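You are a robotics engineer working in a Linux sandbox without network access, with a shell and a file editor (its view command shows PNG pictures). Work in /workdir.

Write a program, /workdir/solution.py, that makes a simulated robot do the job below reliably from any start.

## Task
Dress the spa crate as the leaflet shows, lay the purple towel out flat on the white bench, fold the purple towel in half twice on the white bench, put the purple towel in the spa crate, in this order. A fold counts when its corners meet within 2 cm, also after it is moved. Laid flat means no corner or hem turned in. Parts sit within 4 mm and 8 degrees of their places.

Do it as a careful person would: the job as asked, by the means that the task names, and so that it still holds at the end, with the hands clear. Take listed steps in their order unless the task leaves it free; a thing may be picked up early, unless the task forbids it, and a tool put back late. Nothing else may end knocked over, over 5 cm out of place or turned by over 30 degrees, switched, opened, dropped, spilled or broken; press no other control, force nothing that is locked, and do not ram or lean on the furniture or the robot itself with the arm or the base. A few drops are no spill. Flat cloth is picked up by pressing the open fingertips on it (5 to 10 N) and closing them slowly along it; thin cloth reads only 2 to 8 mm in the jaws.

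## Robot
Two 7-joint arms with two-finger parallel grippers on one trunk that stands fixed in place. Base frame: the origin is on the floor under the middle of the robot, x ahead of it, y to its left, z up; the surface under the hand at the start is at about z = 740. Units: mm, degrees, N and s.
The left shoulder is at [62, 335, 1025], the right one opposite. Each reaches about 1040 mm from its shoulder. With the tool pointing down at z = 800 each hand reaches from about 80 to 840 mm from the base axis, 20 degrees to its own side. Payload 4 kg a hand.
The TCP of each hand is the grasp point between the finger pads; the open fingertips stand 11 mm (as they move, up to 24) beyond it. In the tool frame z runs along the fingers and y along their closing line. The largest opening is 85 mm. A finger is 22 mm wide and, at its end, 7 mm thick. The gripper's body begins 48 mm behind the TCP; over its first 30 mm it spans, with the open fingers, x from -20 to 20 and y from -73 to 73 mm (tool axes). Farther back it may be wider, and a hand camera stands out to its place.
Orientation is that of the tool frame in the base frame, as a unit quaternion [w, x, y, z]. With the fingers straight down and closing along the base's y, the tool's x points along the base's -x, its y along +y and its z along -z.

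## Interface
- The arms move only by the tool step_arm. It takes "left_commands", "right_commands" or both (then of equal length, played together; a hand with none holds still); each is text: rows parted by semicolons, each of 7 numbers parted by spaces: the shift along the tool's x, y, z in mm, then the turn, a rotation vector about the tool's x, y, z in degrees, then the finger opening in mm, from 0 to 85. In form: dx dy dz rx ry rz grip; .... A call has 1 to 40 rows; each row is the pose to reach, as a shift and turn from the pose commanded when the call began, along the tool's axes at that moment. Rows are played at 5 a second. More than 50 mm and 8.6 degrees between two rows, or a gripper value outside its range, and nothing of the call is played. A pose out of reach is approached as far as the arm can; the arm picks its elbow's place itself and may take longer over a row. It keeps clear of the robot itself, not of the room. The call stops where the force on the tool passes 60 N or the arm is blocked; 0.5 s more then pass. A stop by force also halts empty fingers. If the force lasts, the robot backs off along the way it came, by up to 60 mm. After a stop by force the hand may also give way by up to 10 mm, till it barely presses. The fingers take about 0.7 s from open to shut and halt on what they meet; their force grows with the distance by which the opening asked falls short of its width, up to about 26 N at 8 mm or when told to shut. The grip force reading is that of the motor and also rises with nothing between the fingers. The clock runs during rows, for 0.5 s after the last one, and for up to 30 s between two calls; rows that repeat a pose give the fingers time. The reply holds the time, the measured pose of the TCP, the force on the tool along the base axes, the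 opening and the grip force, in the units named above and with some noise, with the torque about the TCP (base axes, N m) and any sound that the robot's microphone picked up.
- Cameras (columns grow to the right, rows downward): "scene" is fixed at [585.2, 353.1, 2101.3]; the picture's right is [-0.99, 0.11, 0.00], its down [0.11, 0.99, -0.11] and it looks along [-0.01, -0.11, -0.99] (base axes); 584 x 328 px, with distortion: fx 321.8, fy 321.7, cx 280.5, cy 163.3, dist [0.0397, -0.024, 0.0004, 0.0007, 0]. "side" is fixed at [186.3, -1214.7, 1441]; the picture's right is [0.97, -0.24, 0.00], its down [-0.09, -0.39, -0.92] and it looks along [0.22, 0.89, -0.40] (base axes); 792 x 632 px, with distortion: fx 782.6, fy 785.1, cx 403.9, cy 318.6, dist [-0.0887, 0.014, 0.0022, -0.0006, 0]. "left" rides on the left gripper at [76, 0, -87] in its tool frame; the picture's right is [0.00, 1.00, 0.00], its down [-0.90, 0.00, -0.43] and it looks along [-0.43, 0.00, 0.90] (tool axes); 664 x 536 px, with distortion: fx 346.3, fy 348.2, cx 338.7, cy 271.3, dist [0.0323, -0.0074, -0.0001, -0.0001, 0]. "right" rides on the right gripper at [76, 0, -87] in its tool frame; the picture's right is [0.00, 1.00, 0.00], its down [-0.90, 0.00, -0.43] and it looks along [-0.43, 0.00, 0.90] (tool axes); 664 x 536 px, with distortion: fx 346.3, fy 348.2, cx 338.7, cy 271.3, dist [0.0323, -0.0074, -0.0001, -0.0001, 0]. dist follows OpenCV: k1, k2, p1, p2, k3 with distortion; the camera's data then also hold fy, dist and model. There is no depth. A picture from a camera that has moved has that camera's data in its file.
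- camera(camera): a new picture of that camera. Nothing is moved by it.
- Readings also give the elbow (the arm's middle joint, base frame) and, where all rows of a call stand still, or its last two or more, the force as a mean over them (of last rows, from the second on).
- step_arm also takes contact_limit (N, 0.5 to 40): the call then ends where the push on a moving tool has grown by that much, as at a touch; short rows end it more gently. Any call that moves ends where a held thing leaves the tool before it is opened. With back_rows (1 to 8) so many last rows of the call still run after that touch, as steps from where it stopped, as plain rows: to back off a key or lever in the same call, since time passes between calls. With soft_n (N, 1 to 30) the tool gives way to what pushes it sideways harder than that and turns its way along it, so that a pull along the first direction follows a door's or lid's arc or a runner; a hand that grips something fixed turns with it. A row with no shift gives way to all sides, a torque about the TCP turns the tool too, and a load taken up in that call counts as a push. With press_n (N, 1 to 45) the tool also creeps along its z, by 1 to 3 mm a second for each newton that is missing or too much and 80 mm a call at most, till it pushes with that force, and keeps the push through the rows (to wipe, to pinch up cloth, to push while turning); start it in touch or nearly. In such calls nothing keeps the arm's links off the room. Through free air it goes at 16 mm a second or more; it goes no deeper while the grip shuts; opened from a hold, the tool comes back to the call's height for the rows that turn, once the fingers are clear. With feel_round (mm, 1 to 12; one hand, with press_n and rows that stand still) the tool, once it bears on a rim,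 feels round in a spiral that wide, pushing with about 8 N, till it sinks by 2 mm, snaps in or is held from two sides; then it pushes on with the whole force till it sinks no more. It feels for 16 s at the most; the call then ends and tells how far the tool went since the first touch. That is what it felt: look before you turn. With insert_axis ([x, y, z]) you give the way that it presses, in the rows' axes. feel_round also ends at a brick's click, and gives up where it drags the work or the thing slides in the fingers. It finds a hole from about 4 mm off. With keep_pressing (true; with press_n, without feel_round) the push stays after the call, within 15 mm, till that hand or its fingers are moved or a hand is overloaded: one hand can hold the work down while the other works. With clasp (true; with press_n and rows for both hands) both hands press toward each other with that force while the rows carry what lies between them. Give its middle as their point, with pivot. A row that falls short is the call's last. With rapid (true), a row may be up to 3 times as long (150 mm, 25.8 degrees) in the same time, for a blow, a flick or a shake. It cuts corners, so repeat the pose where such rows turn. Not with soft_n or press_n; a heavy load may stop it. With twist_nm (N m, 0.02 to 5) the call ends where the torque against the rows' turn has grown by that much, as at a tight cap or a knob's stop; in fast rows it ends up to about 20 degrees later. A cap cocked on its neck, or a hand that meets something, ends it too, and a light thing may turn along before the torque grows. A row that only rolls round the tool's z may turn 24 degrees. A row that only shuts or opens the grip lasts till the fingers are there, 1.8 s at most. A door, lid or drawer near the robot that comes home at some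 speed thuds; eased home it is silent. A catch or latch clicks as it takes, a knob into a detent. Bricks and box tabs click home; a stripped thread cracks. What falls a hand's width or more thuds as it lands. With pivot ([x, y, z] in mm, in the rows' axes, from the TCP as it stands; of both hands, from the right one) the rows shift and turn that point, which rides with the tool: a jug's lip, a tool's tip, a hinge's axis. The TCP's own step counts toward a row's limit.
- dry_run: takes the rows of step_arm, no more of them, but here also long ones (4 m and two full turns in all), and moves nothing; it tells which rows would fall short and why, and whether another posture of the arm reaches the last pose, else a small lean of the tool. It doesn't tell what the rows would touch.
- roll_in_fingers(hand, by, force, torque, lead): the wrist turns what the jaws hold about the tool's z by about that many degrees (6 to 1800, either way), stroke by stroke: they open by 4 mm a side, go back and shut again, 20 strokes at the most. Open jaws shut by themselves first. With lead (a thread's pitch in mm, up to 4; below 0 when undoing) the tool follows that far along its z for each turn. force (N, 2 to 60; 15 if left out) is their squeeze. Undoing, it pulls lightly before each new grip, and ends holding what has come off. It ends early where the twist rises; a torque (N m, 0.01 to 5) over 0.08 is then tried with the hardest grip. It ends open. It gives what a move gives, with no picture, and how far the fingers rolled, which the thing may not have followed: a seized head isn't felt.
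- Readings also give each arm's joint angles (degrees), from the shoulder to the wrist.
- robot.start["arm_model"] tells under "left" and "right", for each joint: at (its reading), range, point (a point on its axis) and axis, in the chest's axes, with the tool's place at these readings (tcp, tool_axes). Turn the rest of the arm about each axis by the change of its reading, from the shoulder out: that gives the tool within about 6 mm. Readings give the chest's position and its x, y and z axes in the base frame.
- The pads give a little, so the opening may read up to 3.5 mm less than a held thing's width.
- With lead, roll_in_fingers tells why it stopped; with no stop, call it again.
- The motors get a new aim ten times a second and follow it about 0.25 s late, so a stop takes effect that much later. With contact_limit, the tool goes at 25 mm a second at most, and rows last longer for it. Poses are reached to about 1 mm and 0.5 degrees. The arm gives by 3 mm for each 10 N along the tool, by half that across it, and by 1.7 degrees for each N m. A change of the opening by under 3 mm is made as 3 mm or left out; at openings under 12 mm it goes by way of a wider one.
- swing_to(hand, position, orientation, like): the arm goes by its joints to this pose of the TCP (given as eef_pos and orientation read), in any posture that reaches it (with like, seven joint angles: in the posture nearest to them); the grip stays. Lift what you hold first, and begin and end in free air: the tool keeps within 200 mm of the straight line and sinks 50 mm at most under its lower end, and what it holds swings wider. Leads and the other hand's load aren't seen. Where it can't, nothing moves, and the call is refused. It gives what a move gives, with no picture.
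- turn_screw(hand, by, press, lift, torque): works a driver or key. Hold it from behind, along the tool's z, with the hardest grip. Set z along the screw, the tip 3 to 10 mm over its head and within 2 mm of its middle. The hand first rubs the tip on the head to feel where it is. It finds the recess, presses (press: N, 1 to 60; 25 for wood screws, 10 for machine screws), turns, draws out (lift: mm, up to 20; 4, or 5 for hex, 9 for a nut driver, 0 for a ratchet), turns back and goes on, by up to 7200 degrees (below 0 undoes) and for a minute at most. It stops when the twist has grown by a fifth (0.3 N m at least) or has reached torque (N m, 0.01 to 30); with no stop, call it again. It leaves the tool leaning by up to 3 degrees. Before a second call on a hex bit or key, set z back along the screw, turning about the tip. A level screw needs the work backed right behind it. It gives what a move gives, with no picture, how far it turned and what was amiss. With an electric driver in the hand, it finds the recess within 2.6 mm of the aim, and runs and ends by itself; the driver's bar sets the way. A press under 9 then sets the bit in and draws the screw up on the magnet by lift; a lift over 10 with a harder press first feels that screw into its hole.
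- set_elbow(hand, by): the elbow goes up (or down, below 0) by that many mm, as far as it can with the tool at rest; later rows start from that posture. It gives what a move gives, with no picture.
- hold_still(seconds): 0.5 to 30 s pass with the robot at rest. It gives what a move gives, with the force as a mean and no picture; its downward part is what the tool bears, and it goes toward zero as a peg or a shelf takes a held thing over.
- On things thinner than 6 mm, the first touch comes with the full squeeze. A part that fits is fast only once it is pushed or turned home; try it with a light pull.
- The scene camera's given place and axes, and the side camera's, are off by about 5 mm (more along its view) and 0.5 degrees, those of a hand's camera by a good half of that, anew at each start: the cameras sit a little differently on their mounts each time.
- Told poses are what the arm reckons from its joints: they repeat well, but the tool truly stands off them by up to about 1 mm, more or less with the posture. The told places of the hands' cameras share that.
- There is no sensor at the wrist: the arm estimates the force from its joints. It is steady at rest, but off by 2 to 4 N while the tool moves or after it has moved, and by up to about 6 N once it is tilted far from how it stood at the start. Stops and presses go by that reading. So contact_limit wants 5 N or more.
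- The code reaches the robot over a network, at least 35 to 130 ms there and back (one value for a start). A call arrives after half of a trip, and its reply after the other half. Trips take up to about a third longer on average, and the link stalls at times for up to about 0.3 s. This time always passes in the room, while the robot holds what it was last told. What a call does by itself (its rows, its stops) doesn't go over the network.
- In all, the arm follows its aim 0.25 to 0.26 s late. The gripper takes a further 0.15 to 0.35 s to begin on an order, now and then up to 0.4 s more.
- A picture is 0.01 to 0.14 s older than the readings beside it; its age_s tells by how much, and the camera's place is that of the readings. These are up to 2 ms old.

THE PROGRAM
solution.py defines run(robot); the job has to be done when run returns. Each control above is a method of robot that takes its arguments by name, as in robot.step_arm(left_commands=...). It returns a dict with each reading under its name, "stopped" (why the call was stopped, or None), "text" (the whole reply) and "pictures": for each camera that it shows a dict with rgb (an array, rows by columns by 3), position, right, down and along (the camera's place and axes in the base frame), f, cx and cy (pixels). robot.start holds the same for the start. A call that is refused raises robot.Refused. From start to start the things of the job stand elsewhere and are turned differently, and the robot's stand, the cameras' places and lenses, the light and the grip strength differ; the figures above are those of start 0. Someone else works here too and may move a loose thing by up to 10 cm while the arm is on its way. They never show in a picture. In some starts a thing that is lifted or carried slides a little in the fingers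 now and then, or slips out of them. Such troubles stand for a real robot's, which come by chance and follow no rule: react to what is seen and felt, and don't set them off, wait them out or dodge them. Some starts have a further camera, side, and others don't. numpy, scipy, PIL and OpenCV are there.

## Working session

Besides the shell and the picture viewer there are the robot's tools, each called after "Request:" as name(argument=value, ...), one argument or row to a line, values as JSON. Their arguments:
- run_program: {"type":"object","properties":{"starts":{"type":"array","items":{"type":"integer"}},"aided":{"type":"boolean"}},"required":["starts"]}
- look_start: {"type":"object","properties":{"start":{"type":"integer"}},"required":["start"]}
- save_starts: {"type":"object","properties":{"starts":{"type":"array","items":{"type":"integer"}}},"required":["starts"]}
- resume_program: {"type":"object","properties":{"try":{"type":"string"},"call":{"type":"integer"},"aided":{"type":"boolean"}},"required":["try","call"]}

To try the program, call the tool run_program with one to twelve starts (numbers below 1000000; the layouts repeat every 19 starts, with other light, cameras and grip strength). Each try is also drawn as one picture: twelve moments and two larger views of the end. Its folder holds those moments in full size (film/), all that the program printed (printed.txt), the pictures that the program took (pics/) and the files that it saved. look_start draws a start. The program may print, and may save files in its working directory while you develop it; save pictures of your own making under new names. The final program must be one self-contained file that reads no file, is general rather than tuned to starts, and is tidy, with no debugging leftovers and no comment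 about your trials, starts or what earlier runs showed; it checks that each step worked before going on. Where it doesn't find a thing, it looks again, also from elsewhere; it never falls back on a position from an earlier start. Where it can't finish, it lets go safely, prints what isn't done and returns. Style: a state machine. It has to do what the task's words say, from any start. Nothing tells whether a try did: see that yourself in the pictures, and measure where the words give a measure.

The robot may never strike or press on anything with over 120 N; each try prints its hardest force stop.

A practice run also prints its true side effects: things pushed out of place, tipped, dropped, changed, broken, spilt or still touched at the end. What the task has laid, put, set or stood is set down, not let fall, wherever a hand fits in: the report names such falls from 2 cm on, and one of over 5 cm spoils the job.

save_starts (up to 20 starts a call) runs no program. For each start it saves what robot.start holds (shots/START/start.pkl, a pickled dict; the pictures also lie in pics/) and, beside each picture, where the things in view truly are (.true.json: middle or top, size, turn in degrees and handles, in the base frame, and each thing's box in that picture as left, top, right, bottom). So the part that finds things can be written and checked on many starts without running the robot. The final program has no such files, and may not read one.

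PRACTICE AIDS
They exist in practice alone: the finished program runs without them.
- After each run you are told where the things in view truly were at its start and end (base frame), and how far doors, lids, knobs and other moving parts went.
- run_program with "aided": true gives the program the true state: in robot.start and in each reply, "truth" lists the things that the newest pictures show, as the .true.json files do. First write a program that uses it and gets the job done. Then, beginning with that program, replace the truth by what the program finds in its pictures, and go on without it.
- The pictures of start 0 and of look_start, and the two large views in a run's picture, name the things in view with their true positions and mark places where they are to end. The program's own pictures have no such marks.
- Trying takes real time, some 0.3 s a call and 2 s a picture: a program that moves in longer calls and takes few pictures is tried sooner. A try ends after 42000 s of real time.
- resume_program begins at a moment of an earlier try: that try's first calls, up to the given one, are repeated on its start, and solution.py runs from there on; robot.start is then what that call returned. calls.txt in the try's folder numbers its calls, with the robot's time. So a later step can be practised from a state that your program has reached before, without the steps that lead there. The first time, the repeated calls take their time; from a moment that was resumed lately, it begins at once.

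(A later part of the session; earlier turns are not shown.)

```bash
cd /workdir; cat src/x_dbg.py | head -120; for s in 201 204 208 203; do echo == $s; grep -n -E "^ *[0-9.]+ +(study|hang|hold_up|catch|lay_out|spread|fold_|let_down|start_over|stow|turn_to|lay_again)|state" runs/031_start$s/log.txt | head -5; done; tail -40 runs/031_start201/log.txt | cut -c1-220
```

```text
import time as _time, json as _json, traceback as _tb
_LOG = open('log.txt', 'a')
np.set_printoptions(suppress=True, linewidth=200, precision=1)
def log(*a, **k):
    print(*a, file=_LOG, flush=True)
T0 = _time.time()
KNOWN = {}; LOOKS = []; CALLS = [0]
NAMES = {'jar': 'bath salts jar', 'bottle': 'citrus lotion bottle', 'candle': 'red votive candle', 'soap': 'guest soap', 'bow': 'yellow clip bow'}
def body(t):
    x = heading(t['yaw']); a = np.radians(t['tilt'])
    z = np.cos(a) * UP + np.sin(a) * heading(t['yaw'] - 90)
    return Pose(t['centre'], np.stack([x, np.cross(z, x), z], -1))
class Spy:
    def __init__(self, robot):
        self._r = robot; self.start = robot.start; self.Refused = robot.Refused; self.learn(robot.start); self.t = 0
    def learn(self, r):
        for t in r.get('truth', []):
            if 'centre' in t: KNOWN[t['name']] = t
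    def __getattr__(self, name):
        def call(**k):
            CALLS[0] += 1
            try: r = getattr(self._r, name)(**k)
            except self.Refused as e: log('    REFUSED', name, str(e)[:150]); raise
            self.learn(r); self.t = r.get('time', self.t); text = r.get('text', '')
            flags = [w for w in ('out of reach', 'leant', 'left the tool', 'heard') if w in text]
            if (r.get('stopped') or flags) and name != 'set_elbow':
                hands = [h for h in HANDS if h + '_commands' in k or k.get('hand') == h]
                log('    #%d %s' % (CALLS[0], name), (r.get('stopped') or '').replace('stopped in ', '').replace('the force on the tool changed', 'touch')[:42], flags, [l for l in text.split('\n') if 'heard' in l or 'leant' in l][:1], *[(h[0], r[h + '_eef_pos'], r[h + '_force'], r[h + '_opening']) for h in hands])
            if 'left_elbow' in r and norm(np.array(r['left_elbow']) - (-221, 418, 1436)) < 240: log('    elbow #%d' % CALLS[0], r['left_elbow'], r['left_eef_pos'])
            if name == 'swing_to' and self.t > 14: log('    #%d' % CALLS[0], name, k.get('hand'))
            return r
        return call
_look = Rig.look
def look(self, camera):
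    v = _look(self, camera); v.n = CALLS[0]
    m = self.mount.get(camera, Pose())
    LOOKS.append(dict(n=v.n, camera=camera, opening=v.opening, mount=[m.p.tolist(), m.R.tolist()], truth=dict(KNOWN)))
    _json.dump(LOOKS, open('looks.json', 'w'))
    return v
Rig.look = look
def err(part, pose):
    t = KNOWN.get(NAMES[part.name])
    if not t or pose is None: return 'none' if pose is None else str(pose.p)
    B = body(t); return 'err %s dz %.0f dx %.0f' % (pose.p - B.p, angle_between(pose.R[:, 2], B.R[:, 2]), 0 if part.round else angle_between(pose.R[:, 0], B.R[:, 0]))
_follow = follow_part
def follow_part(part, view, pose, *a, **k):
    r = _follow(part, view, pose, *a, **k)
    log('    follow #%d' % view.n, part.name, 'from', err(part, pose), '->', err(part, r)); return r
_pose_part = pose_part
def pose_part(part, patches, s):
    r = _pose_part(part, patches, s); t = KNOWN.get(NAMES[part.name])
    bad = t and (norm(r[0].p - t['centre']) > 4 or angle_between(r[0].R[:, 2], body(t).R[:, 2]) > 8)
    if bad and r[1] < 1 and len(patches) > 1 or part is getattr(JOB[0], 'part', None): log('    pose', [p.view.n for p in patches], part.name, err(part, r[0]), '%.1f' % r[1], 'BAD' if bad else '')
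    return r
_fit_crate = fit_crate
def fit_crate(views, crate, calibrate=False, covers=None):
    r = _fit_crate(views, crate, calibrate, covers); t = KNOWN.get('spa crate')
    if len(views) == 3 or (not calibrate and (r[2] < 0.75 * r[3] or r[2] < 70 or t and norm(r[0].p[:2] - t['centre'][:2]) > 2)):
        log('    crate', [v.n for v in views], 'err', (r[0].p - t['centre'])[:2] if t else r[0].p, 'share %d/%d' % r[2:], *(['mount', r[1].p] if calibrate else []))
    return r
JOB = [None]
def drive(job, state, limit=520):
    JOB[0] = job
    try:
        while state and job.rig.robot.t < limit:
            extra = ''
            if state.__name__ == 'take':
                t = job.transfer; a = job.scene.loose[job.part] @ t.grasp
                extra = '%s merit %.0f seat %s lean %.0f open %.0f hold %s %s' % (t.hand, t.merit, t.to_seat, angle_between(a.R[:, 2], -UP), t.take_opening, t.grasp.p, '' if t.to_seat else t.goal.p)
            if state.__name__ not in ('choose_part', 'plan', 'study', 'let_down', 'hold_up', 'measure_fold'):
                log('%s #%d t=%.0f real=%.0f' % (state.__name__, CALLS[0], job.rig.robot.t, _time.time() - T0), getattr(getattr(job, 'part', None), 'name', ''), extra)
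            try: state = state()
            except Lost:
                log('  LOST at', [l.strip().split(', ', 1)[1] for l in _tb.format_exc().splitlines() if 'File' in l][1:], [job.rig.opening(h) for h in HANDS]); state = job.let_down
    except Exception:
        log(''.join(_tb.format_exc().splitlines(True)[-6:]))
def dress_report():
    c = KNOWN.get('spa crate')
    if not c: return
    C = Pose(at(c['centre'], 740), turn(UP, c['yaw']))
    for p in PARTS:
        t = KNOWN.get(NAMES[p.name])
        if t: d = (C @ p.seat()).inv() @ body(t); log('RESULT', p.name, d.p, 'tilt', t['tilt'], '' if p.round else 'yaw %.0f' % wrap(d.yaw, 360 if p is BOW else 180))

import os as _os
import re as _re
_m = _re.search(r'(\d+)_start(\d+)', _os.getcwd()); RUN, START = (int(_m.group(1)), int(_m.group(2))) if _m else (0, 1)
def tcorners():
    t = KNOWN.get('purple towel'); return np.array(t['own_corners']) if t else np.zeros((4, 3))
def tw():
    t = KNOWN.get('purple towel')
    return 'T %s open %.2f top %.0f' % (' '.join('%d,%d,%d' % (c[0], c[1], c[2] - 740) for c in t['own_corners']), t['lies_open'], t['top_z'] - 740) if t else ''
def gaps():
    k = tcorners(); return 'gaps ' + ' '.join('%d%d:%.0f' % (i, j, norm((k[i] - k[j])[:2])) for i, j in combinations(range(4), 2) if norm(k[i] - k[j]) < 90)
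LAYERS = [0, 1, 2, 3]
def pack_frame(o):
    F = o.box[0]; q = F.inv().apply(tcorners()).mean(0)
    return F.R[:, 0] * np.sign(q[0]), F.R[:, 1] * (np.sign(q[1]) if abs(q[1]) > 40 else 1)
def offsets(o):
    k = tcorners()[LAYERS]; x, y = pack_frame(o); f = lambda d, s=1: '%+.0f,%+.0f' % (d @ x, s * d @ y)
    if norm(k[0] - k[3]) > 200: return 'STRIP far %s near %s z %s' % (f(k[1] - k[0]), f(k[2] - k[3], -1), k[:, 2] - 740)
    return 'PACK %.0f  %s z %s' % (max(norm((a - b)[:2]) for a in k for b in k), ' '.join(f(c - k[0]) for c in k[1:]), k[:, 2] - 740)
def which(p):
    k = tcorners(); d = norm((k - p)[:, :2] if p[2] < 760 else k - p); return 'c%d@%.0f' % (d.argmin(), d.min())
_see = TowelHands.see_towel
def see_towel(self):
    o = _see(self); pair, d = o.long_edge()
    if not self.folds and o.is_flat(): LAYERS[:] = [norm(tcorners() - o.corners()[i].place).argmin() for i in (3, 1, 0, 2)]
    log('  see #%d a%.3f box %s' % (CALLS[0], o.area / LONG / SHORT, o.box[1].round()), *([offsets(o)] if self.folds else ['doubt %.1f' % d, [which(t.place) for t in pair or ()], tw()]))
    return o
TowelHands.see_towel = see_towel
_pinch = TowelHands.pinch
def pinch(self, pinches, **k):
    text = ['%s %s %s lean %.0f/%.0f m%.0f' % (h[0], p.spot[:2].round(), which(p.spot), p.lean, p.roll, p.merit) for h, p in pinches.items()]
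    try: _pinch(self, pinches, **k)
    finally: log('  pinch #%d' % CALLS[0], text, [self.rig.opening(h) for h in pinches])
TowelHands.pinch = pinch
_mis = Outline.mismatch
== 201
== 204
== 208
== 203
    #217 step_arm  ['out of reach'] [] ('l', [507.4, 370.5, 1458.4], [-1.6, -0.5, -0.9], 32.8)
  see #222 a0.259 box [181. 263.] doubt inf [] T 521,425,6 608,371,7 760,329,3 559,469,58 open 0.27 top 58
hang #222 t=445 real=1504  
  pinch #227 ['l [633. 529.] c3@95 lean 0/0 m-0'] [4.8]
catch #229 t=463 real=1703  
    lowest #233 [ 580.  432. 1021.] err [0. 0. 2.]
    lowest #239 [545. 402. 906.] err [-144.   24.   52.]
    lowest #250 [564. 390. 906.] err [-53. -44.  58.]
lay_out #253 t=534 real=2432  
  lay at [417. 437.] -7
  release #256 [('l', array([436., 580., 749.]), 4.4, array([ 2., -4.,  3.])), ('r', array([402., 294., 749.]), 3.2, array([ 4., -2.,  7.]))]
  see #264 a0.570 box [293. 314.] doubt 4.2 ['c1@133', 'c3@3'] T 639,420,3 449,228,7 598,395,3 473,638,3 open 0.57 top 42
hang #264 t=563 real=2777  
  pinch #269 ['l [468. 598.] c3@41 lean 0/0 m-1'] [0.0]
  pinch #274 ['l [468. 598.] c3@41 lean 0/0 m-1'] [4.4]
catch #276 t=589 real=3050  
    lowest #280 [575. 434. 910.] err [  5.  13. -14.]
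    lowest #286 [555. 372. 912.] err [-2.  3. -1.]
lay_out #289 t=622 real=3381  
  lay at [333. 493.] -7
  release #292 [('l', array([362., 720., 748.]), 4.4, array([-0., -2.,  2.])), ('r', array([307., 269., 747.]), 2.8, array([3., 1., 5.]))]
  see #301 a0.539 box [272. 410.] doubt 2.6 ['c0@1', 'c3@2'] T 503,399,3 261,268,5 423,565,17 369,738,3 open 0.54 top 46
spread #301 t=652 real=3676  
  lay at [417. 535.] -7
  pinch #308 ['l [346. 703.] c3@41 lean 0/0 m-5', 'r [459. 400.] c0@44 lean 40/0 m-40'] [6.8, 3.6]
  release #312 [('l', array([440., 701., 747.]), 4.8, array([ 2., -2.,  4.])), ('r', array([398., 367., 750.]), 3.6, array([ 0., -1.,  5.]))]
    #316 step_arm  ['out of reach'] [] ('r', [373.0, 363.8, 988.3], [1.0, -1.3, 0.5], 53.6)
    #317 step_arm  ['out of reach'] [] ('r', [372.8, 361.8, 999.2], [0.8, -2.3, 0.1], 53.6)
    #318 swing_to right
  see #323 a0.857 box [279. 414.] doubt 0.8 ['c1@2', 'c2@2'] T 361,356,7 632,308,3 631,722,6 431,728,11 open 0.85 top 29
spread #323 t=700 real=3924  
  lay at [417. 535.] -7
  pinch #330 ['l [600. 695.] c2@41 lean 0/0 m-6', 'r [601. 337.] c1@42 lean 45/0 m-23'] [6.0, 4.0]
  release #333 [('l', array([443., 723., 745.]), 4.4, array([ 2., -4.,  5.])), ('r', array([396., 351., 752.]), 4.0, array([4., 1., 6.]))]
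RESULT jar [ 0.5 -1.3  0. ] tilt 0 
RESULT bottle [-0.4 -0.3  0. ] tilt 0 
RESULT candle [ 0.4 -0.3  0. ] tilt 0 
RESULT soap [ 0.4 -1.3  0. ] tilt 0 yaw 0
RESULT bow [-0.2 -0.8  0. ] tilt 0 yaw -1
END t=730 T 627,300,3 356,337,14 408,747,5 680,714,6 open 1.00 top 14 gaps 
```

```bash
cd /workdir; cat src/e_towel.py
```

```text
# ---------------------------------------------------------------- the towel as it shows

LONG, SHORT = 418.0, 273.0
DIAGONAL = np.hypot(LONG, SHORT)
CLOTH_Z = BENCH_Z + 3
BITE, INSET = 37.0, 24.0


@dataclass
class Tip:
    """A corner of an outline: its place, the ways in which the outline leaves it, and how much of its point is missing."""
    place: np.ndarray
    arms: np.ndarray
    blunt: float

    @property
    def angle(self):
        return angle_between(*self.arms)

    @property
    def inward(self):
        return unit(self.arms.sum(0))

    @property
    def flaw(self):
        """Below 1 for the clean right angle of a corner that lies flat."""
        return max(abs(self.angle - 90) / 20, self.blunt / 7)

    def arm(self, way):
        return self.arms[np.argmax(self.arms @ way)]


class Outline:
    """What all the views agree on of the towel's outline at a height."""

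    def __init__(self, views, z=CLOTH_Z):
        self.views, self.area, self.tips, self.whole = views, 0.0, [], False
        coarse = Grid((150, -450), (1000, 820), 5.0)
        mask, _ = self.draw(coarse, views, z)
        if mask.sum() < 20:
            return
        grid = Grid(coarse.xy[mask].min(0) - 20, coarse.xy[mask].max(0) + 20, 1.0)
        mask, seen = self.draw(grid, views, z)
        self.grid, self.depth = grid, ndimage.distance_transform_edt(mask) - ndimage.distance_transform_edt(~mask)
        rim = max(cv2.findContours(mask.astype(np.uint8), cv2.RETR_EXTERNAL, cv2.CHAIN_APPROX_NONE)[0], key=len)[:, 0, ::-1]
        length = np.cumsum(norm(rim - np.roll(rim, 1, 0)))
        marks = np.arange(0.0, length[-1])
        cut = np.interp(marks, length, ndimage.binary_dilation(~seen, iterations=4)[tuple(rim.T)]) > 0
        rim = grid.place(np.stack([np.interp(marks, length, column) for column in rim.T], -1))
        self.rim = np.column_stack([rim, np.full(len(rim), BENCH_Z)])
        self.area, self.middle, self.whole = float(mask.sum()), at(grid.xy[mask].mean(0), BENCH_Z), cut.mean() < 0.004
        self.seen_rim, self.unseen = self.rim[~cut], self.middle if self.whole else self.rim[cut].mean(0)
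        ahead, behind = (np.roll(self.rim, k, 0) - self.rim for k in (-28, 28))
        angle = angle_between(ahead, behind)
        angle[sample(mask, grid.index(self.rim + (ahead + behind) / 4)[:, ::-1]) < 0.5] = 180
        sharpest = (angle < 135) & (angle == ndimage.minimum_filter1d(angle, 45, mode="wrap"))
        sharpest &= ~ndimage.maximum_filter1d(cut, 50, mode="wrap")
        self.tips = [self.tip_at(k) for k in np.flatnonzero(sharpest & ~np.roll(sharpest, 1))]

    @staticmethod
    def draw(grid, views, z):
        shown = np.array([grid.draw(view, ~view.hidden, z) > 0.9 for view in views])
        purple = np.array([grid.draw(view, view.mask("purple"), z) > 0.5 for view in views])
        return largest(ndimage.binary_opening((purple | ~shown).all(0) & shown.any(0))), shown.any(0)

    def tip_at(self, index):
        middles, arms = [], []
        for side in (1, -1):
            points = self.rim[(index + side * np.arange(7, 40)) % len(self.rim)]
            way = np.linalg.svd(points - points.mean(0))[2][0]
            middles.append(points.mean(0))
            arms.append(way * np.sign(way @ (points[-1] - points[0])))
        along = np.linalg.lstsq(np.array([arms[0], -arms[1]]).T, middles[1] - middles[0], rcond=None)[0][0]
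        point = middles[0] + along * arms[0]
        blunt = norm(self.rim - point).min()
        return Tip(point if blunt < 4 else self.rim[index], np.array(arms), blunt)

    def mismatch(self, view, place):
        """The share of the surroundings of a place in which a later view shows otherwise."""
        grid = Grid(place[:2] - 45, place[:2] + 45, 2.0)
        depth = sample(self.depth, self.grid.index(grid.xy)[..., ::-1], -20)
        clear = (grid.draw(view, ~view.hidden, CLOTH_Z) > 0.9) & ((depth > 6) | (depth < -14))
        wrong = (grid.draw(view, view.mask("purple"), CLOTH_Z) > 0.5) != (depth > 0)
        return max(wrong[part].sum() / (part.sum() + 30) for part in (clear & (depth > 0), clear & (depth < 0)))

    def tip_near(self, place, within):
        tip = min(self.tips, key=lambda tip: norm((tip.place - place)[:2]), default=None)
        return tip if tip and norm((tip.place - place)[:2]) < within else None

    def square_corner(self, near, outs, within):
        """Where the two edges meet that face in the two ways `outs`, also if layers make the corner stepped; or None."""
        local = (self.seen_rim - near) @ np.transpose(outs) if self.area else np.zeros((0, 2))
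        local = local[np.abs(local).max(1) < within + 40]
        if len(local) < 40:
            return None
        back = local[local.sum(1).argmax()] - local
        edges = [local[(np.abs(back[:, 1 - k] - 22) < 14) & (back[:, k] < 7), k] for k in (0, 1)]
        if min(map(len, edges)) < 8:
            return None
        shift = np.array([np.percentile(edge, 65) for edge in edges])
        return at(near + shift @ outs, BENCH_Z) if norm(shift) < within else None

    @cached_property
    def box(self):
        """The smallest box round it: its frame, with y along the longer side and x away from the robot, and its size."""
        middle, size, angle = cv2.minAreaRect(self.rim[:, :2].astype(np.float32))
        return Pose(at(middle, BENCH_Z), turn(UP, wrap(angle + 90 * (size[0] > size[1]), 180))), np.sort(size)

    def corners(self):
        """The tips in the box's corners: near right, near left, far right, far left; None if one is missing."""
        frame, size = self.box
        tips = [self.tip_near(frame.apply(at(np.multiply(way, size) / 2, 0)), 60) for way in product((-1, 1), (-1, 1))]
        return tips if all(tips) else None

    def corner(self, ways):
        """The corner that lies in those ways (-1 or 1 each) along the box's x and y."""
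        tip, outs = self.corners()[(ways[0] > 0) * 2 + (ways[1] > 0)], self.box[0].R.T[:2] * np.array(ways)[:, None]
        square = self.square_corner(tip.place, outs, 40)
        return tip.place if square is None else square

    def is_flat(self):
        """Whether the whole towel shows, with four clean corners."""
        tips = self.corners()
        if not tips or self.area < 0.975 * LONG * SHORT or max(tip.flaw for tip in tips) > 1:
            return False
        sides = [(0, 1, LONG), (2, 3, LONG), (0, 2, SHORT), (1, 3, SHORT)]
        return all(norm(tips[i].place - tips[j].place) > 0.96 * length for i, j, length in sides)

    def is_folded(self, folds):
        """Whether it has the shape of the towel after so many folds."""
        size = self.box[1]
        return bool(self.corners()) and size[0] < 175 and (390 < size[1] < 450 if folds == 1 else 190 < size[1] < 260)

    def hem_hidden(self, start, end):
        """The share of the way between two tips along which no edge can be followed in the pictures."""
        way = unit(end - start)
        along, across = np.arange(25.0, norm(end - start) - 25, 2.5), np.arange(-44.0, 45)
        points = start + along[:, None, None] * way + across[:, None] * np.cross(UP, way) + 6 * UP
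        strips = [sample(view.tones["light"], view.project(points)) for view in self.views]
        steps = np.max([np.abs(ndimage.gaussian_filter(strip, (1.5, 1), order=(0, 1))) for strip in strips], axis=0)
        missed = ends = np.where(np.abs(across) < 16, 0, np.inf)
        for row in steps:
            missed = ndimage.minimum_filter1d(missed, 3) + (row < 0.025)
        return (missed + ends).min() / len(steps)

    def long_edge(self):
        """The two tips most likely to be the ends of a long hem that lies on top, and the doubt about them (below 2: little)."""
        best = (None, np.inf)
        for pair in combinations(self.tips, 2):
            way = pair[1].place - pair[0].place
            if not LONG - 70 < norm(way) < LONG + 30:
                continue
            ends = sorted(min(max(tip.flaw, angle_between(tip.arm(side * way), side * way) / 20), 2.2 + (tip.angle > 100))
                          for tip, side in zip(pair, (1, -1)))
            doubt = ends[0] + 0.4 * ends[1] + max(norm(way) - LONG - 6, (LONG - norm(way)) / 2.5, 0) / 12
            doubt += 6 * max(self.hem_hidden(pair[0].place, pair[1].place) - 0.05, 0)
            best = min(best, (pair, doubt), key=lambda option: option[1])
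        return best


def layer_corners(view, near, outs, top_z, low_z):
    """From above a corner of folded cloth: where the top layer ends, and where all layers do; or None.

    The top layer is the even area within the first sharp step in brightness."""
    steps = np.arange(-85.0, 55)
    pixels = view.project(at(near, top_z) + steps[:, None, None] * outs[0] + steps[:, None] * outs[1])
    light = sample(np.log(view.rgb.sum(-1) + 12.0), pixels)
    cloth = largest(ndimage.binary_opening(sample(view.mask("purple") & ~view.hidden, pixels) > 0.5))
    if cloth.sum() < 1500:
        return None
    slope = np.hypot(ndimage.gaussian_filter(light, (1, 1.6), (1, 0)), ndimage.gaussian_filter(light, (1.6, 1), (0, 1)))
    even = ndimage.binary_opening(cloth & (slope < max(0.03, 4 * np.median(slope[cloth]))), np.ones((5, 5)))
    top, every = np.argwhere(largest(even)), np.argwhere(cloth)
    if len(top) < 1000:
        return None
    tip = np.percentile(top[top.sum(1) > top.sum(1).max() - 9], 90, axis=0) + 2
    outer = np.array([every[every[:, 1 - k] > tip[1 - k] - 25, k].max() for k in (0, 1)])
    if outer.max() > len(steps) - 3:
        return None
    tip, outer = (at(near, top_z) + (place + steps[0]) @ outs for place in (tip, outer))
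    return at(tip, BENCH_Z), at(view.on_plane(view.project(outer), low_z), BENCH_Z)


def hanging_tips(view, under):
    """The lines of sight to the points that hang down from a towel held over a place."""
    mask = largest(ndimage.binary_opening(view.mask("purple")))
    if mask.sum() < 300:
        return []
    rim = max(cv2.findContours(mask.astype(np.uint8), cv2.RETR_EXTERNAL, cv2.CHAIN_APPROX_NONE)[0], key=len)[:, 0]
    lines, facing = view.rays(rim), unit(at(under - view.pose.p, 0))
    slope = ndimage.gaussian_filter1d(lines[:, 2] / np.maximum(lines @ facing, 0.05), 2, mode="wrap")
    tips = (slope == ndimage.minimum_filter1d(slope, 41, mode="wrap")) & (sample(ndimage.binary_dilation(view.hidden, iterations=2), rim) < 0.5)
    return lines[tips]


def lowest_point(views, under):
    """The lowest point of a hanging towel on which two views agree, or None."""
    eyes, points = [view.pose.p for view in views], []
    for lines in product(*[hanging_tips(view, under) for view in views]):
        across = [np.eye(3) - np.outer(line, line) for line in lines]
        point = np.linalg.lstsq(sum(across), sum(part @ eye for part, eye in zip(across, eyes)), rcond=None)[0]
        miss = 2 * norm(across[0] @ (point - eyes[0]))
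        if miss < 15 and norm((point - under)[:2]) < 140 and under[2] - DIAGONAL - 25 < point[2] < under[2] - SHORT + 30:
            points.append((point[2] + 2 * miss, point))
    return min(points, key=lambda option: option[0], default=(0, None))[1]


# ---------------------------------------------------------------- handling cloth

def finger_pose(point, axes, opening=0.0):
    """The tool's pose with the middle of the fingertips over the point and their lowest edge at its height."""
    drop = 11 * np.abs(axes[..., 2, 0]) + (opening / 2 + 5) * np.abs(axes[..., 2, 1])
    return Pose(point + drop[..., None] * UP - tip_reach(opening) * axes[..., 2], axes)


def cloth_axes(side, lean, swing):
    """As tool_axes; then the fingertips are swung along a level vector, by its length in degrees."""
    return from_rotvec(np.cross(swing, UP)) @ tool_axes(side, lean)


def comfort(arm, tools, opening, solids):
    """Zero for poses that the arm reaches with ease and with room to spare, else less."""
    room = clearance(tools, opening, solids)
    return 2 * np.minimum(arm.ease(tools) - 16, 0) + 1.5 * np.minimum(room - 14, 0) + 10 * np.minimum(room - 4, 0)


def carry_pose(arm, solids, point, side, swing=0 * UP, opening=0.0, like=None):
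    """The pose that holds cloth at a point, leaning no more than reach and room ask for, and its merit."""
    lean, roll = np.array(list(product(np.arange(-30.0, 66, 5), np.arange(-30.0, 31, 5)))).T
    axes = cloth_axes(side, lean, swing + roll[:, None] * heading(side + 90))
    tools = finger_pose(point, axes)
    merit = comfort(arm, tools, opening, solids) - 0.12 * np.abs(lean) - 0.2 * np.abs(roll)
    if like:
        merit -= 0.1 * angle_between(axes[..., 2], like.R[:, 2])
    return tools[merit.argmax()], merit.max()


@dataclass
class Pinch:
    """One finger presses on the spot; the other comes in along the bench and turns the cloth's edge up against it.

    On a stack of layers the hand rolls as it shuts, up to `roll`, so that the pressing finger stays at the height `rest`."""
    spot: np.ndarray
    outward: np.ndarray
    opening: float
    side: float
    rest: float
    roll: float
    lean: float = 0.0
    merit: float = 0.0

    def tool(self, opening):
        roll = min(np.arcsin(min(self.rest / (opening + 5), 1)), np.radians(self.roll))
        axes = cloth_axes(self.side, self.lean, -np.degrees(roll) * self.outward)
        return finger_pose(self.spot + self.outward * np.cos(roll) * opening / 2, axes, opening)


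PINCH_LEANS = np.arange(-25.0, 51, 5)


def plan_pinch(arm, solids, spot, outward, opening, rest=0.0, turns=(0,), later=()):
    """The best pinch, given the places (point, outward way) to which it will be carried."""
    options = []
    for twist, flank in product(turns, (90, -90)):
        way = turn(UP, twist) @ outward
        side = bearing(way) + flank
        carried = sum(carry_pose(arm, solids, point, bearing(onward) + flank)[1] for point, onward in later)
        for roll in (28, 22, 16) if rest else (0,):
            pinch = Pinch(spot, way, opening, side, rest, roll, PINCH_LEANS)
            wide = pinch.tool(opening)
            stages = (wide, opening), (wide.moved(75 * UP), opening), (pinch.tool(14), 14)
            merit = np.min([comfort(arm, tools, width, solids) for tools, width in stages], axis=0)
            wrist = arm.solve(wide)[0][:, 6]
            merit += 0.5 * carried - 0.25 * np.abs(PINCH_LEANS) - 0.3 * abs(twist) - 0.02 * np.abs(wrist) - 0.3 * (28 - roll) * bool(rest)
            for _, onward in later:
                merit -= np.maximum(np.abs(wrist - arm.sign[6] * wrap(bearing(onward) - bearing(way))) - 155, 0)
            options.append(replace(pinch, lean=PINCH_LEANS[merit.argmax()], merit=merit.max()))
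    return max(options, key=lambda pinch: pinch.merit)


@dataclass
class Meeting:
    """Corners that are to meet: the ways out of them, across and along the upper hem; the lower corner; the upper one's aim from it."""
    outs: np.ndarray
    under: np.ndarray
    aim: tuple = (0, 0)
    top: np.ndarray = None
    miss: np.ndarray = None
    tries: int = 0
    height: float = 8.5


def lay_path(depth):
    """How far behind their last place and how high the hands pass as they trail a hanging cloth out on the bench."""
    return np.array([(depth + 95, depth + 25), (depth + 25, depth - 15), (depth - 35, depth - 50), (45, 32), (0, 4)])


def plan_lay(arms, scene, corners):
    """Where to lay a cloth down, so that it lies free and the hands get at its corners.

    Gives a frame with its y along the held line, toward the left hand, and its x into the cloth.
    The corners are given in that frame: near right, far right, far left, near left."""
    depth, along = np.vstack([np.linspace(a, b, 5)[:-1] for a, b in zip(corners, np.roll(corners, -1, 0))]).T
    path, things = lay_path(depth.max()), scene.things()
    shape = np.vstack([np.stack([back + np.maximum(depth - height, 0), along, np.maximum(height - depth, 0)], -1)
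                       for back, height in path[[1, 2, 4]]])
    x, y, yaw = np.array(list(product(np.arange(235.0, 520, 14), np.arange(430.0, 660, 7), np.arange(-63.0, 31, 7)))).T
    frames = Pose(np.stack([x, y, np.full(len(x), BENCH_Z)], -1), turn(UP, yaw))
    lying = frames.apply(shape[shape[:, 2] < 10])
    margin = np.minimum(lying[..., 0] - 220, 780 - lying[..., 1]).min(1)
    frames, margin = frames[margin > 0], margin[margin > 0]
    hands = frames.apply([(path[0, 0], side * along.max(), path[0, 1] + up) for side in (-1, 1) for up in (0, 100)])
    room = np.min([np.minimum(solid.distance(frames.apply(shape)).min(1) - 12, solid.distance(hands).min(1) - 60)
                   for solid in things], axis=0)
    reach = norm((hands[:, 0] - arms["right"].shoulder)[:, :2])
    merit = sum(np.minimum(3 * gap, 0.3 * np.minimum(gap, 40) + 25) for gap in (room, margin))
    close = norm((frames.apply([(-30, along.max() - 25, 0)])[:, 0] - arms["left"].shoulder)[:, :2])
    merit -= 0.15 * np.maximum(reach - 900, 0) + 0.25 * np.abs(frames.yaw) + 0.3 * np.maximum(390 - close, 0)
    best = np.argsort(-merit)[:300]
    frames, merit = frames[best], merit[best]
    for hand, corner, flanks in (("right", corners[0], [90]), ("right", corners[1], [90]), ("left", corners[3], [90, -90])):
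        spots = frames.apply([at(corner + 30 * unit(corners.mean(0) - corner), 0)])
        tools = [finger_pose(spots, tool_axes(frames.yaw[:, None] + flank, PINCH_LEANS), 38) for flank in flanks]
        merit += np.max([comfort(arms[hand], tool, 38, [*SURROUNDINGS, *things]) - 0.25 * np.abs(PINCH_LEANS) for tool in tools], axis=(0, 2))
    return frames[merit.argmax()]
```

```bash
cd /workdir; for s in 201 204 208 203; do echo == $s; awk '/turn_to_towel/{f=1} f' runs/031_start$s/log.txt | grep -v -E "lay at|RESULT|release|swing_to" | cut -c1-200; done
```

```text
== 201
turn_to_towel #186 t=387 real=1249  
  see #192 a0.258 box [180. 262.] doubt inf [] T 521,425,6 608,371,7 755,327,7 558,469,58 open 0.26 top 58
hang #192 t=398 real=1280  
  pinch #197 ['l [726. 360.] c2@43 lean 5/0 m-2'] [0.8]
catch #199 t=415 real=1405  
    lowest #203 [760. 329. 743.] err None
    lowest #207 [760. 329. 743.] err None
    lowest #211 [760. 329. 743.] err None
    lowest #215 [760. 329. 743.] err None
  LOST at ['line 2008, in catch'] [0.8, 83.6]
    #217 step_arm  ['out of reach'] [] ('l', [507.4, 370.5, 1458.4], [-1.6, -0.5, -0.9], 32.8)
  see #222 a0.259 box [181. 263.] doubt inf [] T 521,425,6 608,371,7 760,329,3 559,469,58 open 0.27 top 58
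hang #222 t=445 real=1504  
  pinch #227 ['l [633. 529.] c3@95 lean 0/0 m-0'] [4.8]
catch #229 t=463 real=1703  
    lowest #233 [ 580.  432. 1021.] err [0. 0. 2.]
    lowest #239 [545. 402. 906.] err [-144.   24.   52.]
    lowest #250 [564. 390. 906.] err [-53. -44.  58.]
lay_out #253 t=534 real=2432  
  see #264 a0.570 box [293. 314.] doubt 4.2 ['c1@133', 'c3@3'] T 639,420,3 449,228,7 598,395,3 473,638,3 open 0.57 top 42
hang #264 t=563 real=2777  
  pinch #269 ['l [468. 598.] c3@41 lean 0/0 m-1'] [0.0]
  pinch #274 ['l [468. 598.] c3@41 lean 0/0 m-1'] [4.4]
catch #276 t=589 real=3050  
    lowest #280 [575. 434. 910.] err [  5.  13. -14.]
    lowest #286 [555. 372. 912.] err [-2.  3. -1.]
lay_out #289 t=622 real=3381  
  see #301 a0.539 box [272. 410.] doubt 2.6 ['c0@1', 'c3@2'] T 503,399,3 261,268,5 423,565,17 369,738,3 open 0.54 top 46
spread #301 t=652 real=3676  
  pinch #308 ['l [346. 703.] c3@41 lean 0/0 m-5', 'r [459. 400.] c0@44 lean 40/0 m-40'] [6.8, 3.6]
    #316 step_arm  ['out of reach'] [] ('r', [373.0, 363.8, 988.3], [1.0, -1.3, 0.5], 53.6)
    #317 step_arm  ['out of reach'] [] ('r', [372.8, 361.8, 999.2], [0.8, -2.3, 0.1], 53.6)
  see #323 a0.857 box [279. 414.] doubt 0.8 ['c1@2', 'c2@2'] T 361,356,7 632,308,3 631,722,6 431,728,11 open 0.85 top 29
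spread #323 t=700 real=3924  
  pinch #330 ['l [600. 695.] c2@41 lean 0/0 m-6', 'r [601. 337.] c1@42 lean 45/0 m-23'] [6.0, 4.0]
END t=730 T 627,300,3 356,337,14 408,747,5 680,714,6 open 1.00 top 14 gaps 
== 204
turn_to_towel #168 t=352 real=1139  
  see #173 a0.269 box [176. 269.] doubt inf [] T 448,383,5 545,341,5 692,325,3 469,436,59 open 0.27 top 59
hang #173 t=360 real=1162  
  pinch #178 ['l [658. 352.] c2@44 lean 0/0 m-1'] [3.5]
catch #180 t=377 real=1313  
    lowest #185 [518. 422. 899.] err [ 4.  7. -1.]
lay_out #188 t=407 real=1655  
  see #200 a0.639 box [273. 437.] doubt 0.7 ['c1@1', 'c2@9'] T 341,263,4 558,424,3 335,759,26 311,508,19 open 0.63 top 26
spread #200 t=438 real=1940  
hang #200 t=438 real=1941  
  pinch #205 ['l [349. 304.] c0@42 lean -10/0 m-3'] [0.0]
  pinch #210 ['l [349. 304.] c0@42 lean -10/0 m-3'] [3.5]
catch #212 t=465 real=2126  
    lowest #216 [514. 399. 908.] err [ 11.  48. -37.]
    lowest #226 [514. 401. 905.] err [ 16.  46. -27.]
lay_out #229 t=529 real=3048  
  see #240 a0.565 box [229. 473.] doubt 3.2 ['c2@60', 'c1@3'] T 293,778,17 491,602,7 312,302,3 426,412,3 open 0.57 top 34
hang #240 t=559 real=3313  
  pinch #245 ['l [285. 338.] c2@45 lean -25/0 m-7'] [3.2]
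catch #247 t=577 real=3496  
    lowest #251 [488. 456. 916.] err [ 86. -60.  31.]
    lowest #261 [488. 455. 918.] err [ 89. -83.  48.]
lay_out #264 t=657 real=4283  
END t=674 T 489,254,3 350,296,11 363,674,46 529,667,5 open 0.77 top 46 gaps 
== 208
turn_to_towel #369 t=760 real=2411  
  see #374 a0.260 box [161. 229.] doubt inf [] T 486,412,5 587,375,4 684,346,6 518,468,50 open 0.26 top 79
hang #374 t=766 real=2429  
  pinch #379 ['l [669. 387.] c2@44 lean 0/0 m-0'] [0.0]
  LOST at ['line 1974, in hold_up', 'line 1856, in check_hold'] [0.0, 85.1]
  see #386 a0.252 box [162. 225.] doubt inf [] T 486,412,5 586,375,4 664,355,5 519,464,51 open 0.26 top 79
hang #386 t=785 real=2557  
  pinch #391 ['l [559. 515.] c3@65 lean 0/0 m-0'] [5.3]
catch #393 t=802 real=2840  
    lowest #397 [ 540.  448. 1039.] err [4. 8. 0.]
lay_out #400 t=841 real=3548  
  see #411 a0.356 box [214. 350.] doubt 4.9 ['c1@2', 'c3@1'] T 507,479,3 295,303,3 337,385,3 412,645,4 open 0.36 top 39
hang #411 t=873 real=3784  
  pinch #416 ['l [304. 348.] c1@46 lean -20/0 m-5'] [2.3]
catch #418 t=890 real=3866  
    lowest #423 [540. 345. 918.] err [  5.  17. -10.]
lay_out #426 t=935 real=4134  
    #427 step_arm row 15 (left hand): the held thing left th ['left the tool'] [] ('l', [609.7, 731.9, 1044.1], [1.3, 0.8, 0.6], 0.0) ('r', [612.0, 271.0, 1042.4], [-2.8, -1.0, -3.3], 2.1)
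  LOST at ['line 2015, in lay_out', 'line 1906, in lay', 'line 1868, in carry', 'line 1856, in check_hold'] [0.0, 2.1]
    #429 step_arm  ['out of reach'] [] ('l', [609.5, 720.4, 1140.4], [0.1, 1.9, 0.6], 32.9)
  see #442 a0.404 box [221. 341.] doubt inf [] T 582,427,15 498,461,3 438,426,22 231,477,3 open 0.40 top 38
hang #442 t=971 real=4515  
  pinch #447 ['l [275. 486.] c3@45 lean -20/0 m-13'] [6.0]
catch #450 t=990 real=4662  
    lowest #454 [597. 403. 939.] err [-0.  0.  1.]
lay_out #457 t=1014 real=4909  
  see #468 a0.588 box [244. 471.] doubt 2.2 ['c0@1', 'c3@11'] T 502,404,3 253,284,3 506,567,11 335,747,11 open 0.59 top 42
spread #468 t=1041 real=5147  
  pinch #475 ['l [301. 694.] c3@63 lean 0/0 m-5', 'r [460. 408.] c0@42 lean 40/0 m-22'] [4.4, 3.2]
END t=1076 T 237,349,11 509,350,3 474,763,10 209,744,3 open 0.97 top 11 gaps 
== 203
turn_to_towel #187 t=398 real=1285  
  see #191 a0.276 box [169. 245.] doubt inf [] T 538,374,6 651,383,4 772,407,7 551,434,36 open 0.28 top 63
hang #191 t=402 real=1298  
  pinch #196 ['l [735. 432.] c2@44 lean 10/0 m-12'] [3.9]
catch #199 t=421 real=1526  
    lowest #204 [500. 354. 912.] err [  7.  35. -29.]
    lowest #214 [503. 356. 909.] err [1. 3. 2.]
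lay_out #217 t=494 real=2199  
    #220 step_arm row 20 (right hand): the force on the tool [] [] ('l', [347.2, 735.8, 793.1], [1.4, 1.8, -1.2], 3.6) ('r', [356.7, 304.1, 844.4], [-4.1, 1.5, 2.4], 2.8)
  LOST at ['line 2015, in lay_out', 'line 1908, in lay', 'line 1875, in carry'] [3.6, 2.8]
  see #232 a0.292 box [175. 277.] doubt inf [] T 275,438,3 502,591,3 355,422,22 418,479,13 open 0.30 top 49
hang #232 t=533 real=2681  
  pinch #237 ['l [469. 592.] c1@33 lean 0/0 m-1'] [4.8]
catch #239 t=550 real=2916  
    lowest #243 [532. 451. 967.] err [-0.  0.  2.]
    lowest #253 [540. 448. 966.] err [ 1. -3.  4.]
    lowest #263 [539. 448. 965.] err [ 1.  5. -3.]
lay_out #266 t=659 real=4136  
  see #277 a0.593 box [250. 467.] doubt 2.7 ['c2@1', 'c1@14'] T 533,584,5 388,756,16 542,433,4 298,301,3 open 0.60 top 34
spread #277 t=691 real=4404  
hang #277 t=691 real=4406  
  pinch #282 ['l [359. 722.] c1@44 lean -20/0 m-14'] [3.1]
catch #284 t=712 real=4580  
    lowest #289 [575. 412. 905.] err [-4.  2. -4.]
lay_out #292 t=759 real=5003  
    #295 step_arm row 19 (right hand): the force on the tool ['leant'] ['the left upper arm leant on something, up to 62 N'] ('l', [348.7, 737.1, 807.6], [1.0, -0.9, -0.8], 2.8) ('r', [359.1, 284.8, 8
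  LOST at ['line 2015, in lay_out', 'line 1908, in lay', 'line 1875, in carry'] [2.8, 8.7]
    #296 step_arm  ['leant'] ['the left upper arm leant on something, up to 30 N'] ('r', [368.2, 286.7, 852.9], [-1.8, 4.8, 1.4], 43.7)
    #297 step_arm  ['out of reach', 'leant'] ['the right wrist leant on something, up to 10 N'] ('r', [368.8, 285.8, 853.5], [-2.9, 6.0, 3.0], 44.0)
    #299 step_arm  ['out of reach'] [] ('r', [368.6, 285.8, 853.3], [-1.2, 4.1, 2.3], 43.7)
    #300 step_arm  ['out of reach'] [] ('r', [368.6, 285.8, 853.3], [-1.2, 4.2, 2.3], 43.7)
END t=797 T 482,589,27 302,444,9 469,467,3 407,498,8 open 0.24 top 55 gaps 23:69
```

```bash
cd /workdir; ls runs/031_start203 | head -20; grep -E "^ *(21[7-9]|220|29[2-6])\b" runs/031_start203/calls.txt | cut -c1-300; cat src/f_rig.py
```

```text
calls.txt
film
film.png
log.txt
looks.json
pics
printed.txt
solution.py
217 493.8 s step_arm
218 498.9 s step_arm
219 500.4 s hold_still
220 505.1 s step_arm
292 759.1 s step_arm
293 763.6 s step_arm
294 765.2 s hold_still
295 770.1 s step_arm
296 774.0 s step_arm


# ---------------------------------------------------------------- moving

PARKS = {"left": Pose((430, 540, 1100), tool_axes(10, 12)), "right": Pose((440, -370, 1100), tool_axes(15, 12))}


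class Rig:
    """The robot's controls in terms of poses in the base frame."""

    def __init__(self, robot):
        self.robot = robot
        self.reading = dict(robot.start)
        chest = np.array(robot.start["chest position"], float)
        self.arms = {hand: Arm(robot.start["arm_model"][hand], chest) for hand in HANDS}
        self.grip = {hand: min(85.0, self.opening(hand)) for hand in HANDS}
        self.mount = {hand: Pose() for hand in HANDS}
        self.fell_short = False

    def pose(self, hand):
        w, x, y, z = self.reading[hand + "_orientation"]
        return Pose(self.reading[hand + "_eef_pos"], Rotation.from_quat([x, y, z, w]).as_matrix())

    def opening(self, hand):
        return self.reading[hand + "_opening"]

    def force(self, hand):
        return np.array(self.reading[hand + "_force"], float)

    def joints(self, hand):
        return np.array(self.reading[hand + "_joint angles"], float)

    def swivel(self, hand):
        angles = np.arange(-120.0, 121.0, 3.0)
        elbows = [self.arms[hand].solve(self.pose(hand), angle)[2] for angle in angles]
        return angles[np.argmin(norm(np.array(elbows) - self.reading[hand + "_elbow"]))]

    def look(self, camera):
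        picture = self.robot.camera(camera=camera)["pictures"][camera]
        if camera not in HANDS:
            return View(picture)
        return View(picture, self.mount[camera], self.pose(camera), self.opening(camera))

    def note(self, reply):
        self.reading.update(reply)
        return reply["stopped"]

    def play(self, rows, **options):
        """Plays {hand: [(pose, opening), ...]}; gives the reason of a stop, or None."""
        count = max(len(track) for track in rows.values())
        origin = {hand: self.pose(hand) for hand in rows}
        for first in range(0, count, 40):
            commands = {}
            for hand, track in rows.items():
                track = (track + track[-1:] * count)[first:min(count, first + 40)]
                back = origin[hand].inv()
                steps = [(back @ pose, grip) for pose, grip in track]
                commands[hand + "_commands"] = "; ".join(
                    " ".join("%.2f" % v for v in (*step.p, *rotvec(step.R), grip)) for step, grip in steps)
                origin[hand], self.grip[hand] = track[-1]
            stopped = self.note(self.robot.step_arm(**commands, **options))
            self.fell_short = "out of reach" in self.reading["text"]
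            if stopped or self.fell_short:
                return stopped or "out of reach"
        return None

    def track(self, hand, poses, grip=None, step=45.0, swing=8.0, start=None):
        """Rows that lead through the poses, each of at most `step` mm and `swing` degrees."""
        grip = self.grip[hand] if grip is None else grip
        rows, last = [], start or self.pose(hand)
        for pose in poses:
            count = int(np.ceil(max(norm(pose.p - last.p) / step, norm(rotvec(last.R.T @ pose.R)) / swing, 1e-6)))
            rows += [(between(last, pose, k / count), grip) for k in range(1, count + 1)]
            last = pose
        return rows

    def move(self, hand, *poses, grip=None, step=45.0, swing=8.0, rest=0, **options):
        rows = self.track(hand, poses, grip, step, swing)
        return self.play({hand: rows + rows[-1:] * rest}, **options)

    def together(self, paths, step=25.0, **options):
        """Leads the hands through {hand: [pose, ...]}, so that they reach their poses at the same times."""
        rows, last = {hand: [] for hand in paths}, {hand: self.pose(hand) for hand in paths}
        for leg in zip(*paths.values()):
            count = max(len(self.track(hand, [pose], step=step, start=last[hand])) for hand, pose in zip(paths, leg))
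            for hand, pose in zip(paths, leg):
                rows[hand] += [(between(last[hand], pose, k / count), self.grip[hand]) for k in range(1, count + 1)]
                last[hand] = pose
        return self.play(rows, **options)

    def shift(self, hand, by, **options):
        return self.move(hand, self.pose(hand).moved(by), **options)

    def set_grip(self, hand, grip, rows=1, **options):
        """Takes the fingers to an opening, evenly over so many rows."""
        here = self.pose(hand)
        widths = np.linspace(min(85.0, self.opening(hand)), grip, rows + 1)[1:]
        return self.play({hand: [(here, max(0.0, width)) for width in widths]}, **options)

    def sweep(self, hand, start, goal, solids):
        """Poses from start to goal, by the roll and the detour that keep the joints free and the hand clear."""
        arm, axis = self.arms[hand], np.cross(start.R[:, 2], goal.R[:, 2])
        lean = unit(axis) * angle_between(start.R[:, 2], goal.R[:, 2])
        roll = rotvec((from_rotvec(lean) @ start.R).T @ goal.R)[2]
        middle = (start.p + goal.p) / 2
        outward = unit(at(middle - arm.shoulder, 0))
        inward = (at(arm.shoulder + 520 * outward, middle[2]) - middle) * 0.7
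        upright = np.cross(unit(start.R[:, 2] + goal.R[:, 2]), unit(0.4 * outward - UP)) * 57
        options = []
        for whole, bulge, swing in product((roll, roll - 360 * np.sign(roll)), (0 * UP, inward), (0 * UP, upright)):
            count = int(np.ceil(max((norm(goal.p - start.p) + 2 * norm(bulge)) / 45,
                                    (np.hypot(norm(lean), whole) + 2 * norm(swing)) / 8, 1e-6)))
            share = np.linspace(0, 1, count + 1)[:, None]
            arc = np.sin(np.pi * share)
            path = Pose(start.p + share * (goal.p - start.p) + arc * bulge,
                        from_rotvec(arc * swing) @ from_rotvec(share * lean) @ start.R @ from_rotvec(share * whole * UP))
            last = np.unwrap(arm.solve(path)[0][:, 6], period=360)
            last += 360 * np.round((self.joints(hand)[6] - last[0]) / 360)
            ease = np.minimum(arm.ease(path), 160 - np.abs(last))[count // 6:]
            room = clearance(path, self.grip[hand], solids)
            options.append((min(ease.min(), 14) + 3 * min(room.min(), 15) - 0.15 * count, path))
        path = max(options, key=lambda option: option[0])[1]
        return [path[k] for k in range(1, len(path.p))]

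    def route(self, hand, goal, height, solids, grip=None, step=45.0):
        """Rows up to a height, across and down to the goal."""
        here = self.pose(hand)
        start, end = here.at_height(max(here.p[2], height)), goal.at_height(max(goal.p[2], height))
        poses = [start] * int(start.p[2] > here.p[2] + 1) + self.sweep(hand, start, end, solids)
        return self.track(hand, poses + [goal] * int(end.p[2] > goal.p[2] + 1), grip, step + 0.1, 8.1)

    def swing(self, hand, goal):
        """Goes by the joints into the usual posture, elbow up; tells whether it did."""
        x, y, z, w = Rotation.from_matrix(goal.R).as_quat().tolist()
        try:
            return not self.note(self.robot.swing_to(hand=hand, position=goal.p.tolist(), orientation=[w, x, y, z],
                                                     like=self.arms[hand].solve(goal)[0].tolist()))
        except self.robot.Refused:
            return False

    def travel(self, goals, height, solids, grip=None, step=45.0):
        """Takes each hand to its goal over everything lower than the height; tells whether they got there."""
        for hand in goals:
            if abs(self.swivel(hand)) > 20 and self.pose(hand).p[2] > BENCH_Z + 90:
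                self.note(self.robot.set_elbow(hand=hand, by=200))
        stopped = self.play({hand: self.route(hand, goal, height, solids, grip, step) for hand, goal in goals.items()})
        if self.fell_short:
            for hand, goal in goals.items():
                if not self.is_at(hand, goal):
                    self.move(hand, self.pose(hand).at_height(max(self.pose(hand).p[2], 1020)))
                    self.swing(hand, PARKS[hand])
                    stopped = self.play({hand: self.route(hand, goal, height, solids, grip, step)})
        return (not stopped or self.fell_short) and all(self.is_at(hand, goal) for hand, goal in goals.items())

    def is_at(self, hand, goal):
        miss = goal.inv() @ self.pose(hand)
        return norm(miss.p) < 6 and norm(rotvec(miss.R)) < 3
```

```bash
cd /workdir; ls runs/031_start203/film runs/031_start203/pics | head -40; grep -n "class Arm" -A95 src/a_base.py src/e_plan.py | cut -d- -f2- | cut -c1-190 | head -130; cat runs/031_start203/printed.txt | head
```

```text
runs/031_start203/film:
00_0s.png
01_27s.png
02_72s.png
03_99s.png
04_138s.png
05_197s.png
06_249s.png
07_344s.png
08_395s.png
09_516s.png
10_727s.png
11_797s.png

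runs/031_start203/pics:
000_left.json
000_left.png
000_right.json
000_right.png
000_scene.json
000_scene.png
000_side.json
000_side.png
007_scene.json
007_scene.png
008_left.json
008_left.png
009_right.json
009_right.png
011_left.json
011_left.png
014_left.json
014_left.png
017_left.json
017_left.png
022_right.json
022_right.png
025_right.json
025_right.png
028_right.json
src/a_base.py:125:class Arm:
126-    """Shoulder, elbow and wrist of one arm, for telling which poses it reaches with ease."""
127-
128-    def __init__(self, model, chest):
129-        point, axis = np.array(model["point"]), np.array(model["axis"])
130-        self.shoulder = at(point[0], point[1][2]) + chest
131-        self.upper = norm(point[3] - point[1])
132-        self.lower = norm(point[5] - point[3])
133-        self.hand = norm(np.array(model["tcp"]) - point[5])
134-        self.low, self.high = np.array(model["range"]).T
135-        links = [UP, point[3] - point[1], point[5] - point[3], np.array(model["tcp"]) - point[5]]
136-        self.sign = np.ones(7)
137-        self.sign[::2] = [np.sign(a @ link) for a, link in zip(axis[::2], links)]
138-
139-    def solve(self, pose, swivel=0.0):
140-        """Joint readings, the spare reach in mm, the elbow and the wrist."""
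141-        wrist = pose.p - self.hand * pose.R[..., 2]
142-        span = wrist - self.shoulder
143-        length = norm(span)
144-        spare = self.upper + self.lower - length
145-        length = np.clip(length, 150.0, self.upper + self.lower - 0.5)[..., None]
146-        along = unit(span)
147-        side = unit(np.cross(UP, along))
148-        rise = np.cross(along, side)
149-        s = np.radians(swivel)
150-        foot = (self.upper ** 2 - self.lower ** 2 + length ** 2) / (2 * length)
151-        bulge = np.cos(s) * rise + np.sin(s) * side
152-        upper = foot * along + np.sqrt(self.upper ** 2 - foot ** 2) * bulge
153-        hinge = np.cross(bulge, along)
154-        u, f, z = unit(upper), unit(length * along - upper), pose.R[..., 2]
155-
156-        def angle(a, b, about):
157-            return np.degrees(np.arctan2((np.cross(a, b) * about).sum(-1), (a * b).sum(-1)))
158-
159-        lift = unit(np.cross(UP, u) + 1e-3 * side)
160-        lift = lift * np.sign((lift * side).sum(-1, keepdims=True) + 1e-9)
161-        bend = unit(np.cross(f, z) + 1e-6 * hinge)
162-        q = np.stack([bearing(np.cross(lift, UP)), angle(UP, u, lift), angle(lift, hinge, u), angle(u, f, hinge),
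163-                      angle(hinge, bend, f), angle(f, z, bend), angle(bend, -pose.R[..., 1], z)], -1)
164-        return q * self.sign, spare, self.shoulder + upper, wrist
165-
166-    def ease(self, pose):
167-        """How far (in degrees) the pose keeps the joints from their ends and the upper arm from leaning back."""
168-        q, spare, _, _ = self.solve(pose)
169-        room = np.minimum(q - self.low, self.high - q) - [0, 0, 0, 3, 15, 3, 15]
170-        return np.min([room.min(-1), np.abs(q[..., 5]) - 12, (spare - 12) / 2, q[..., 1] + 12], axis=0)
171-
172-
173-def tip_reach(opening):
174-    """How far the fingertips stand beyond the TCP."""
175-    return 24.2 - 57.15 + np.sqrt(57.15 ** 2 - (opening / 2 - 5.5) ** 2)
```

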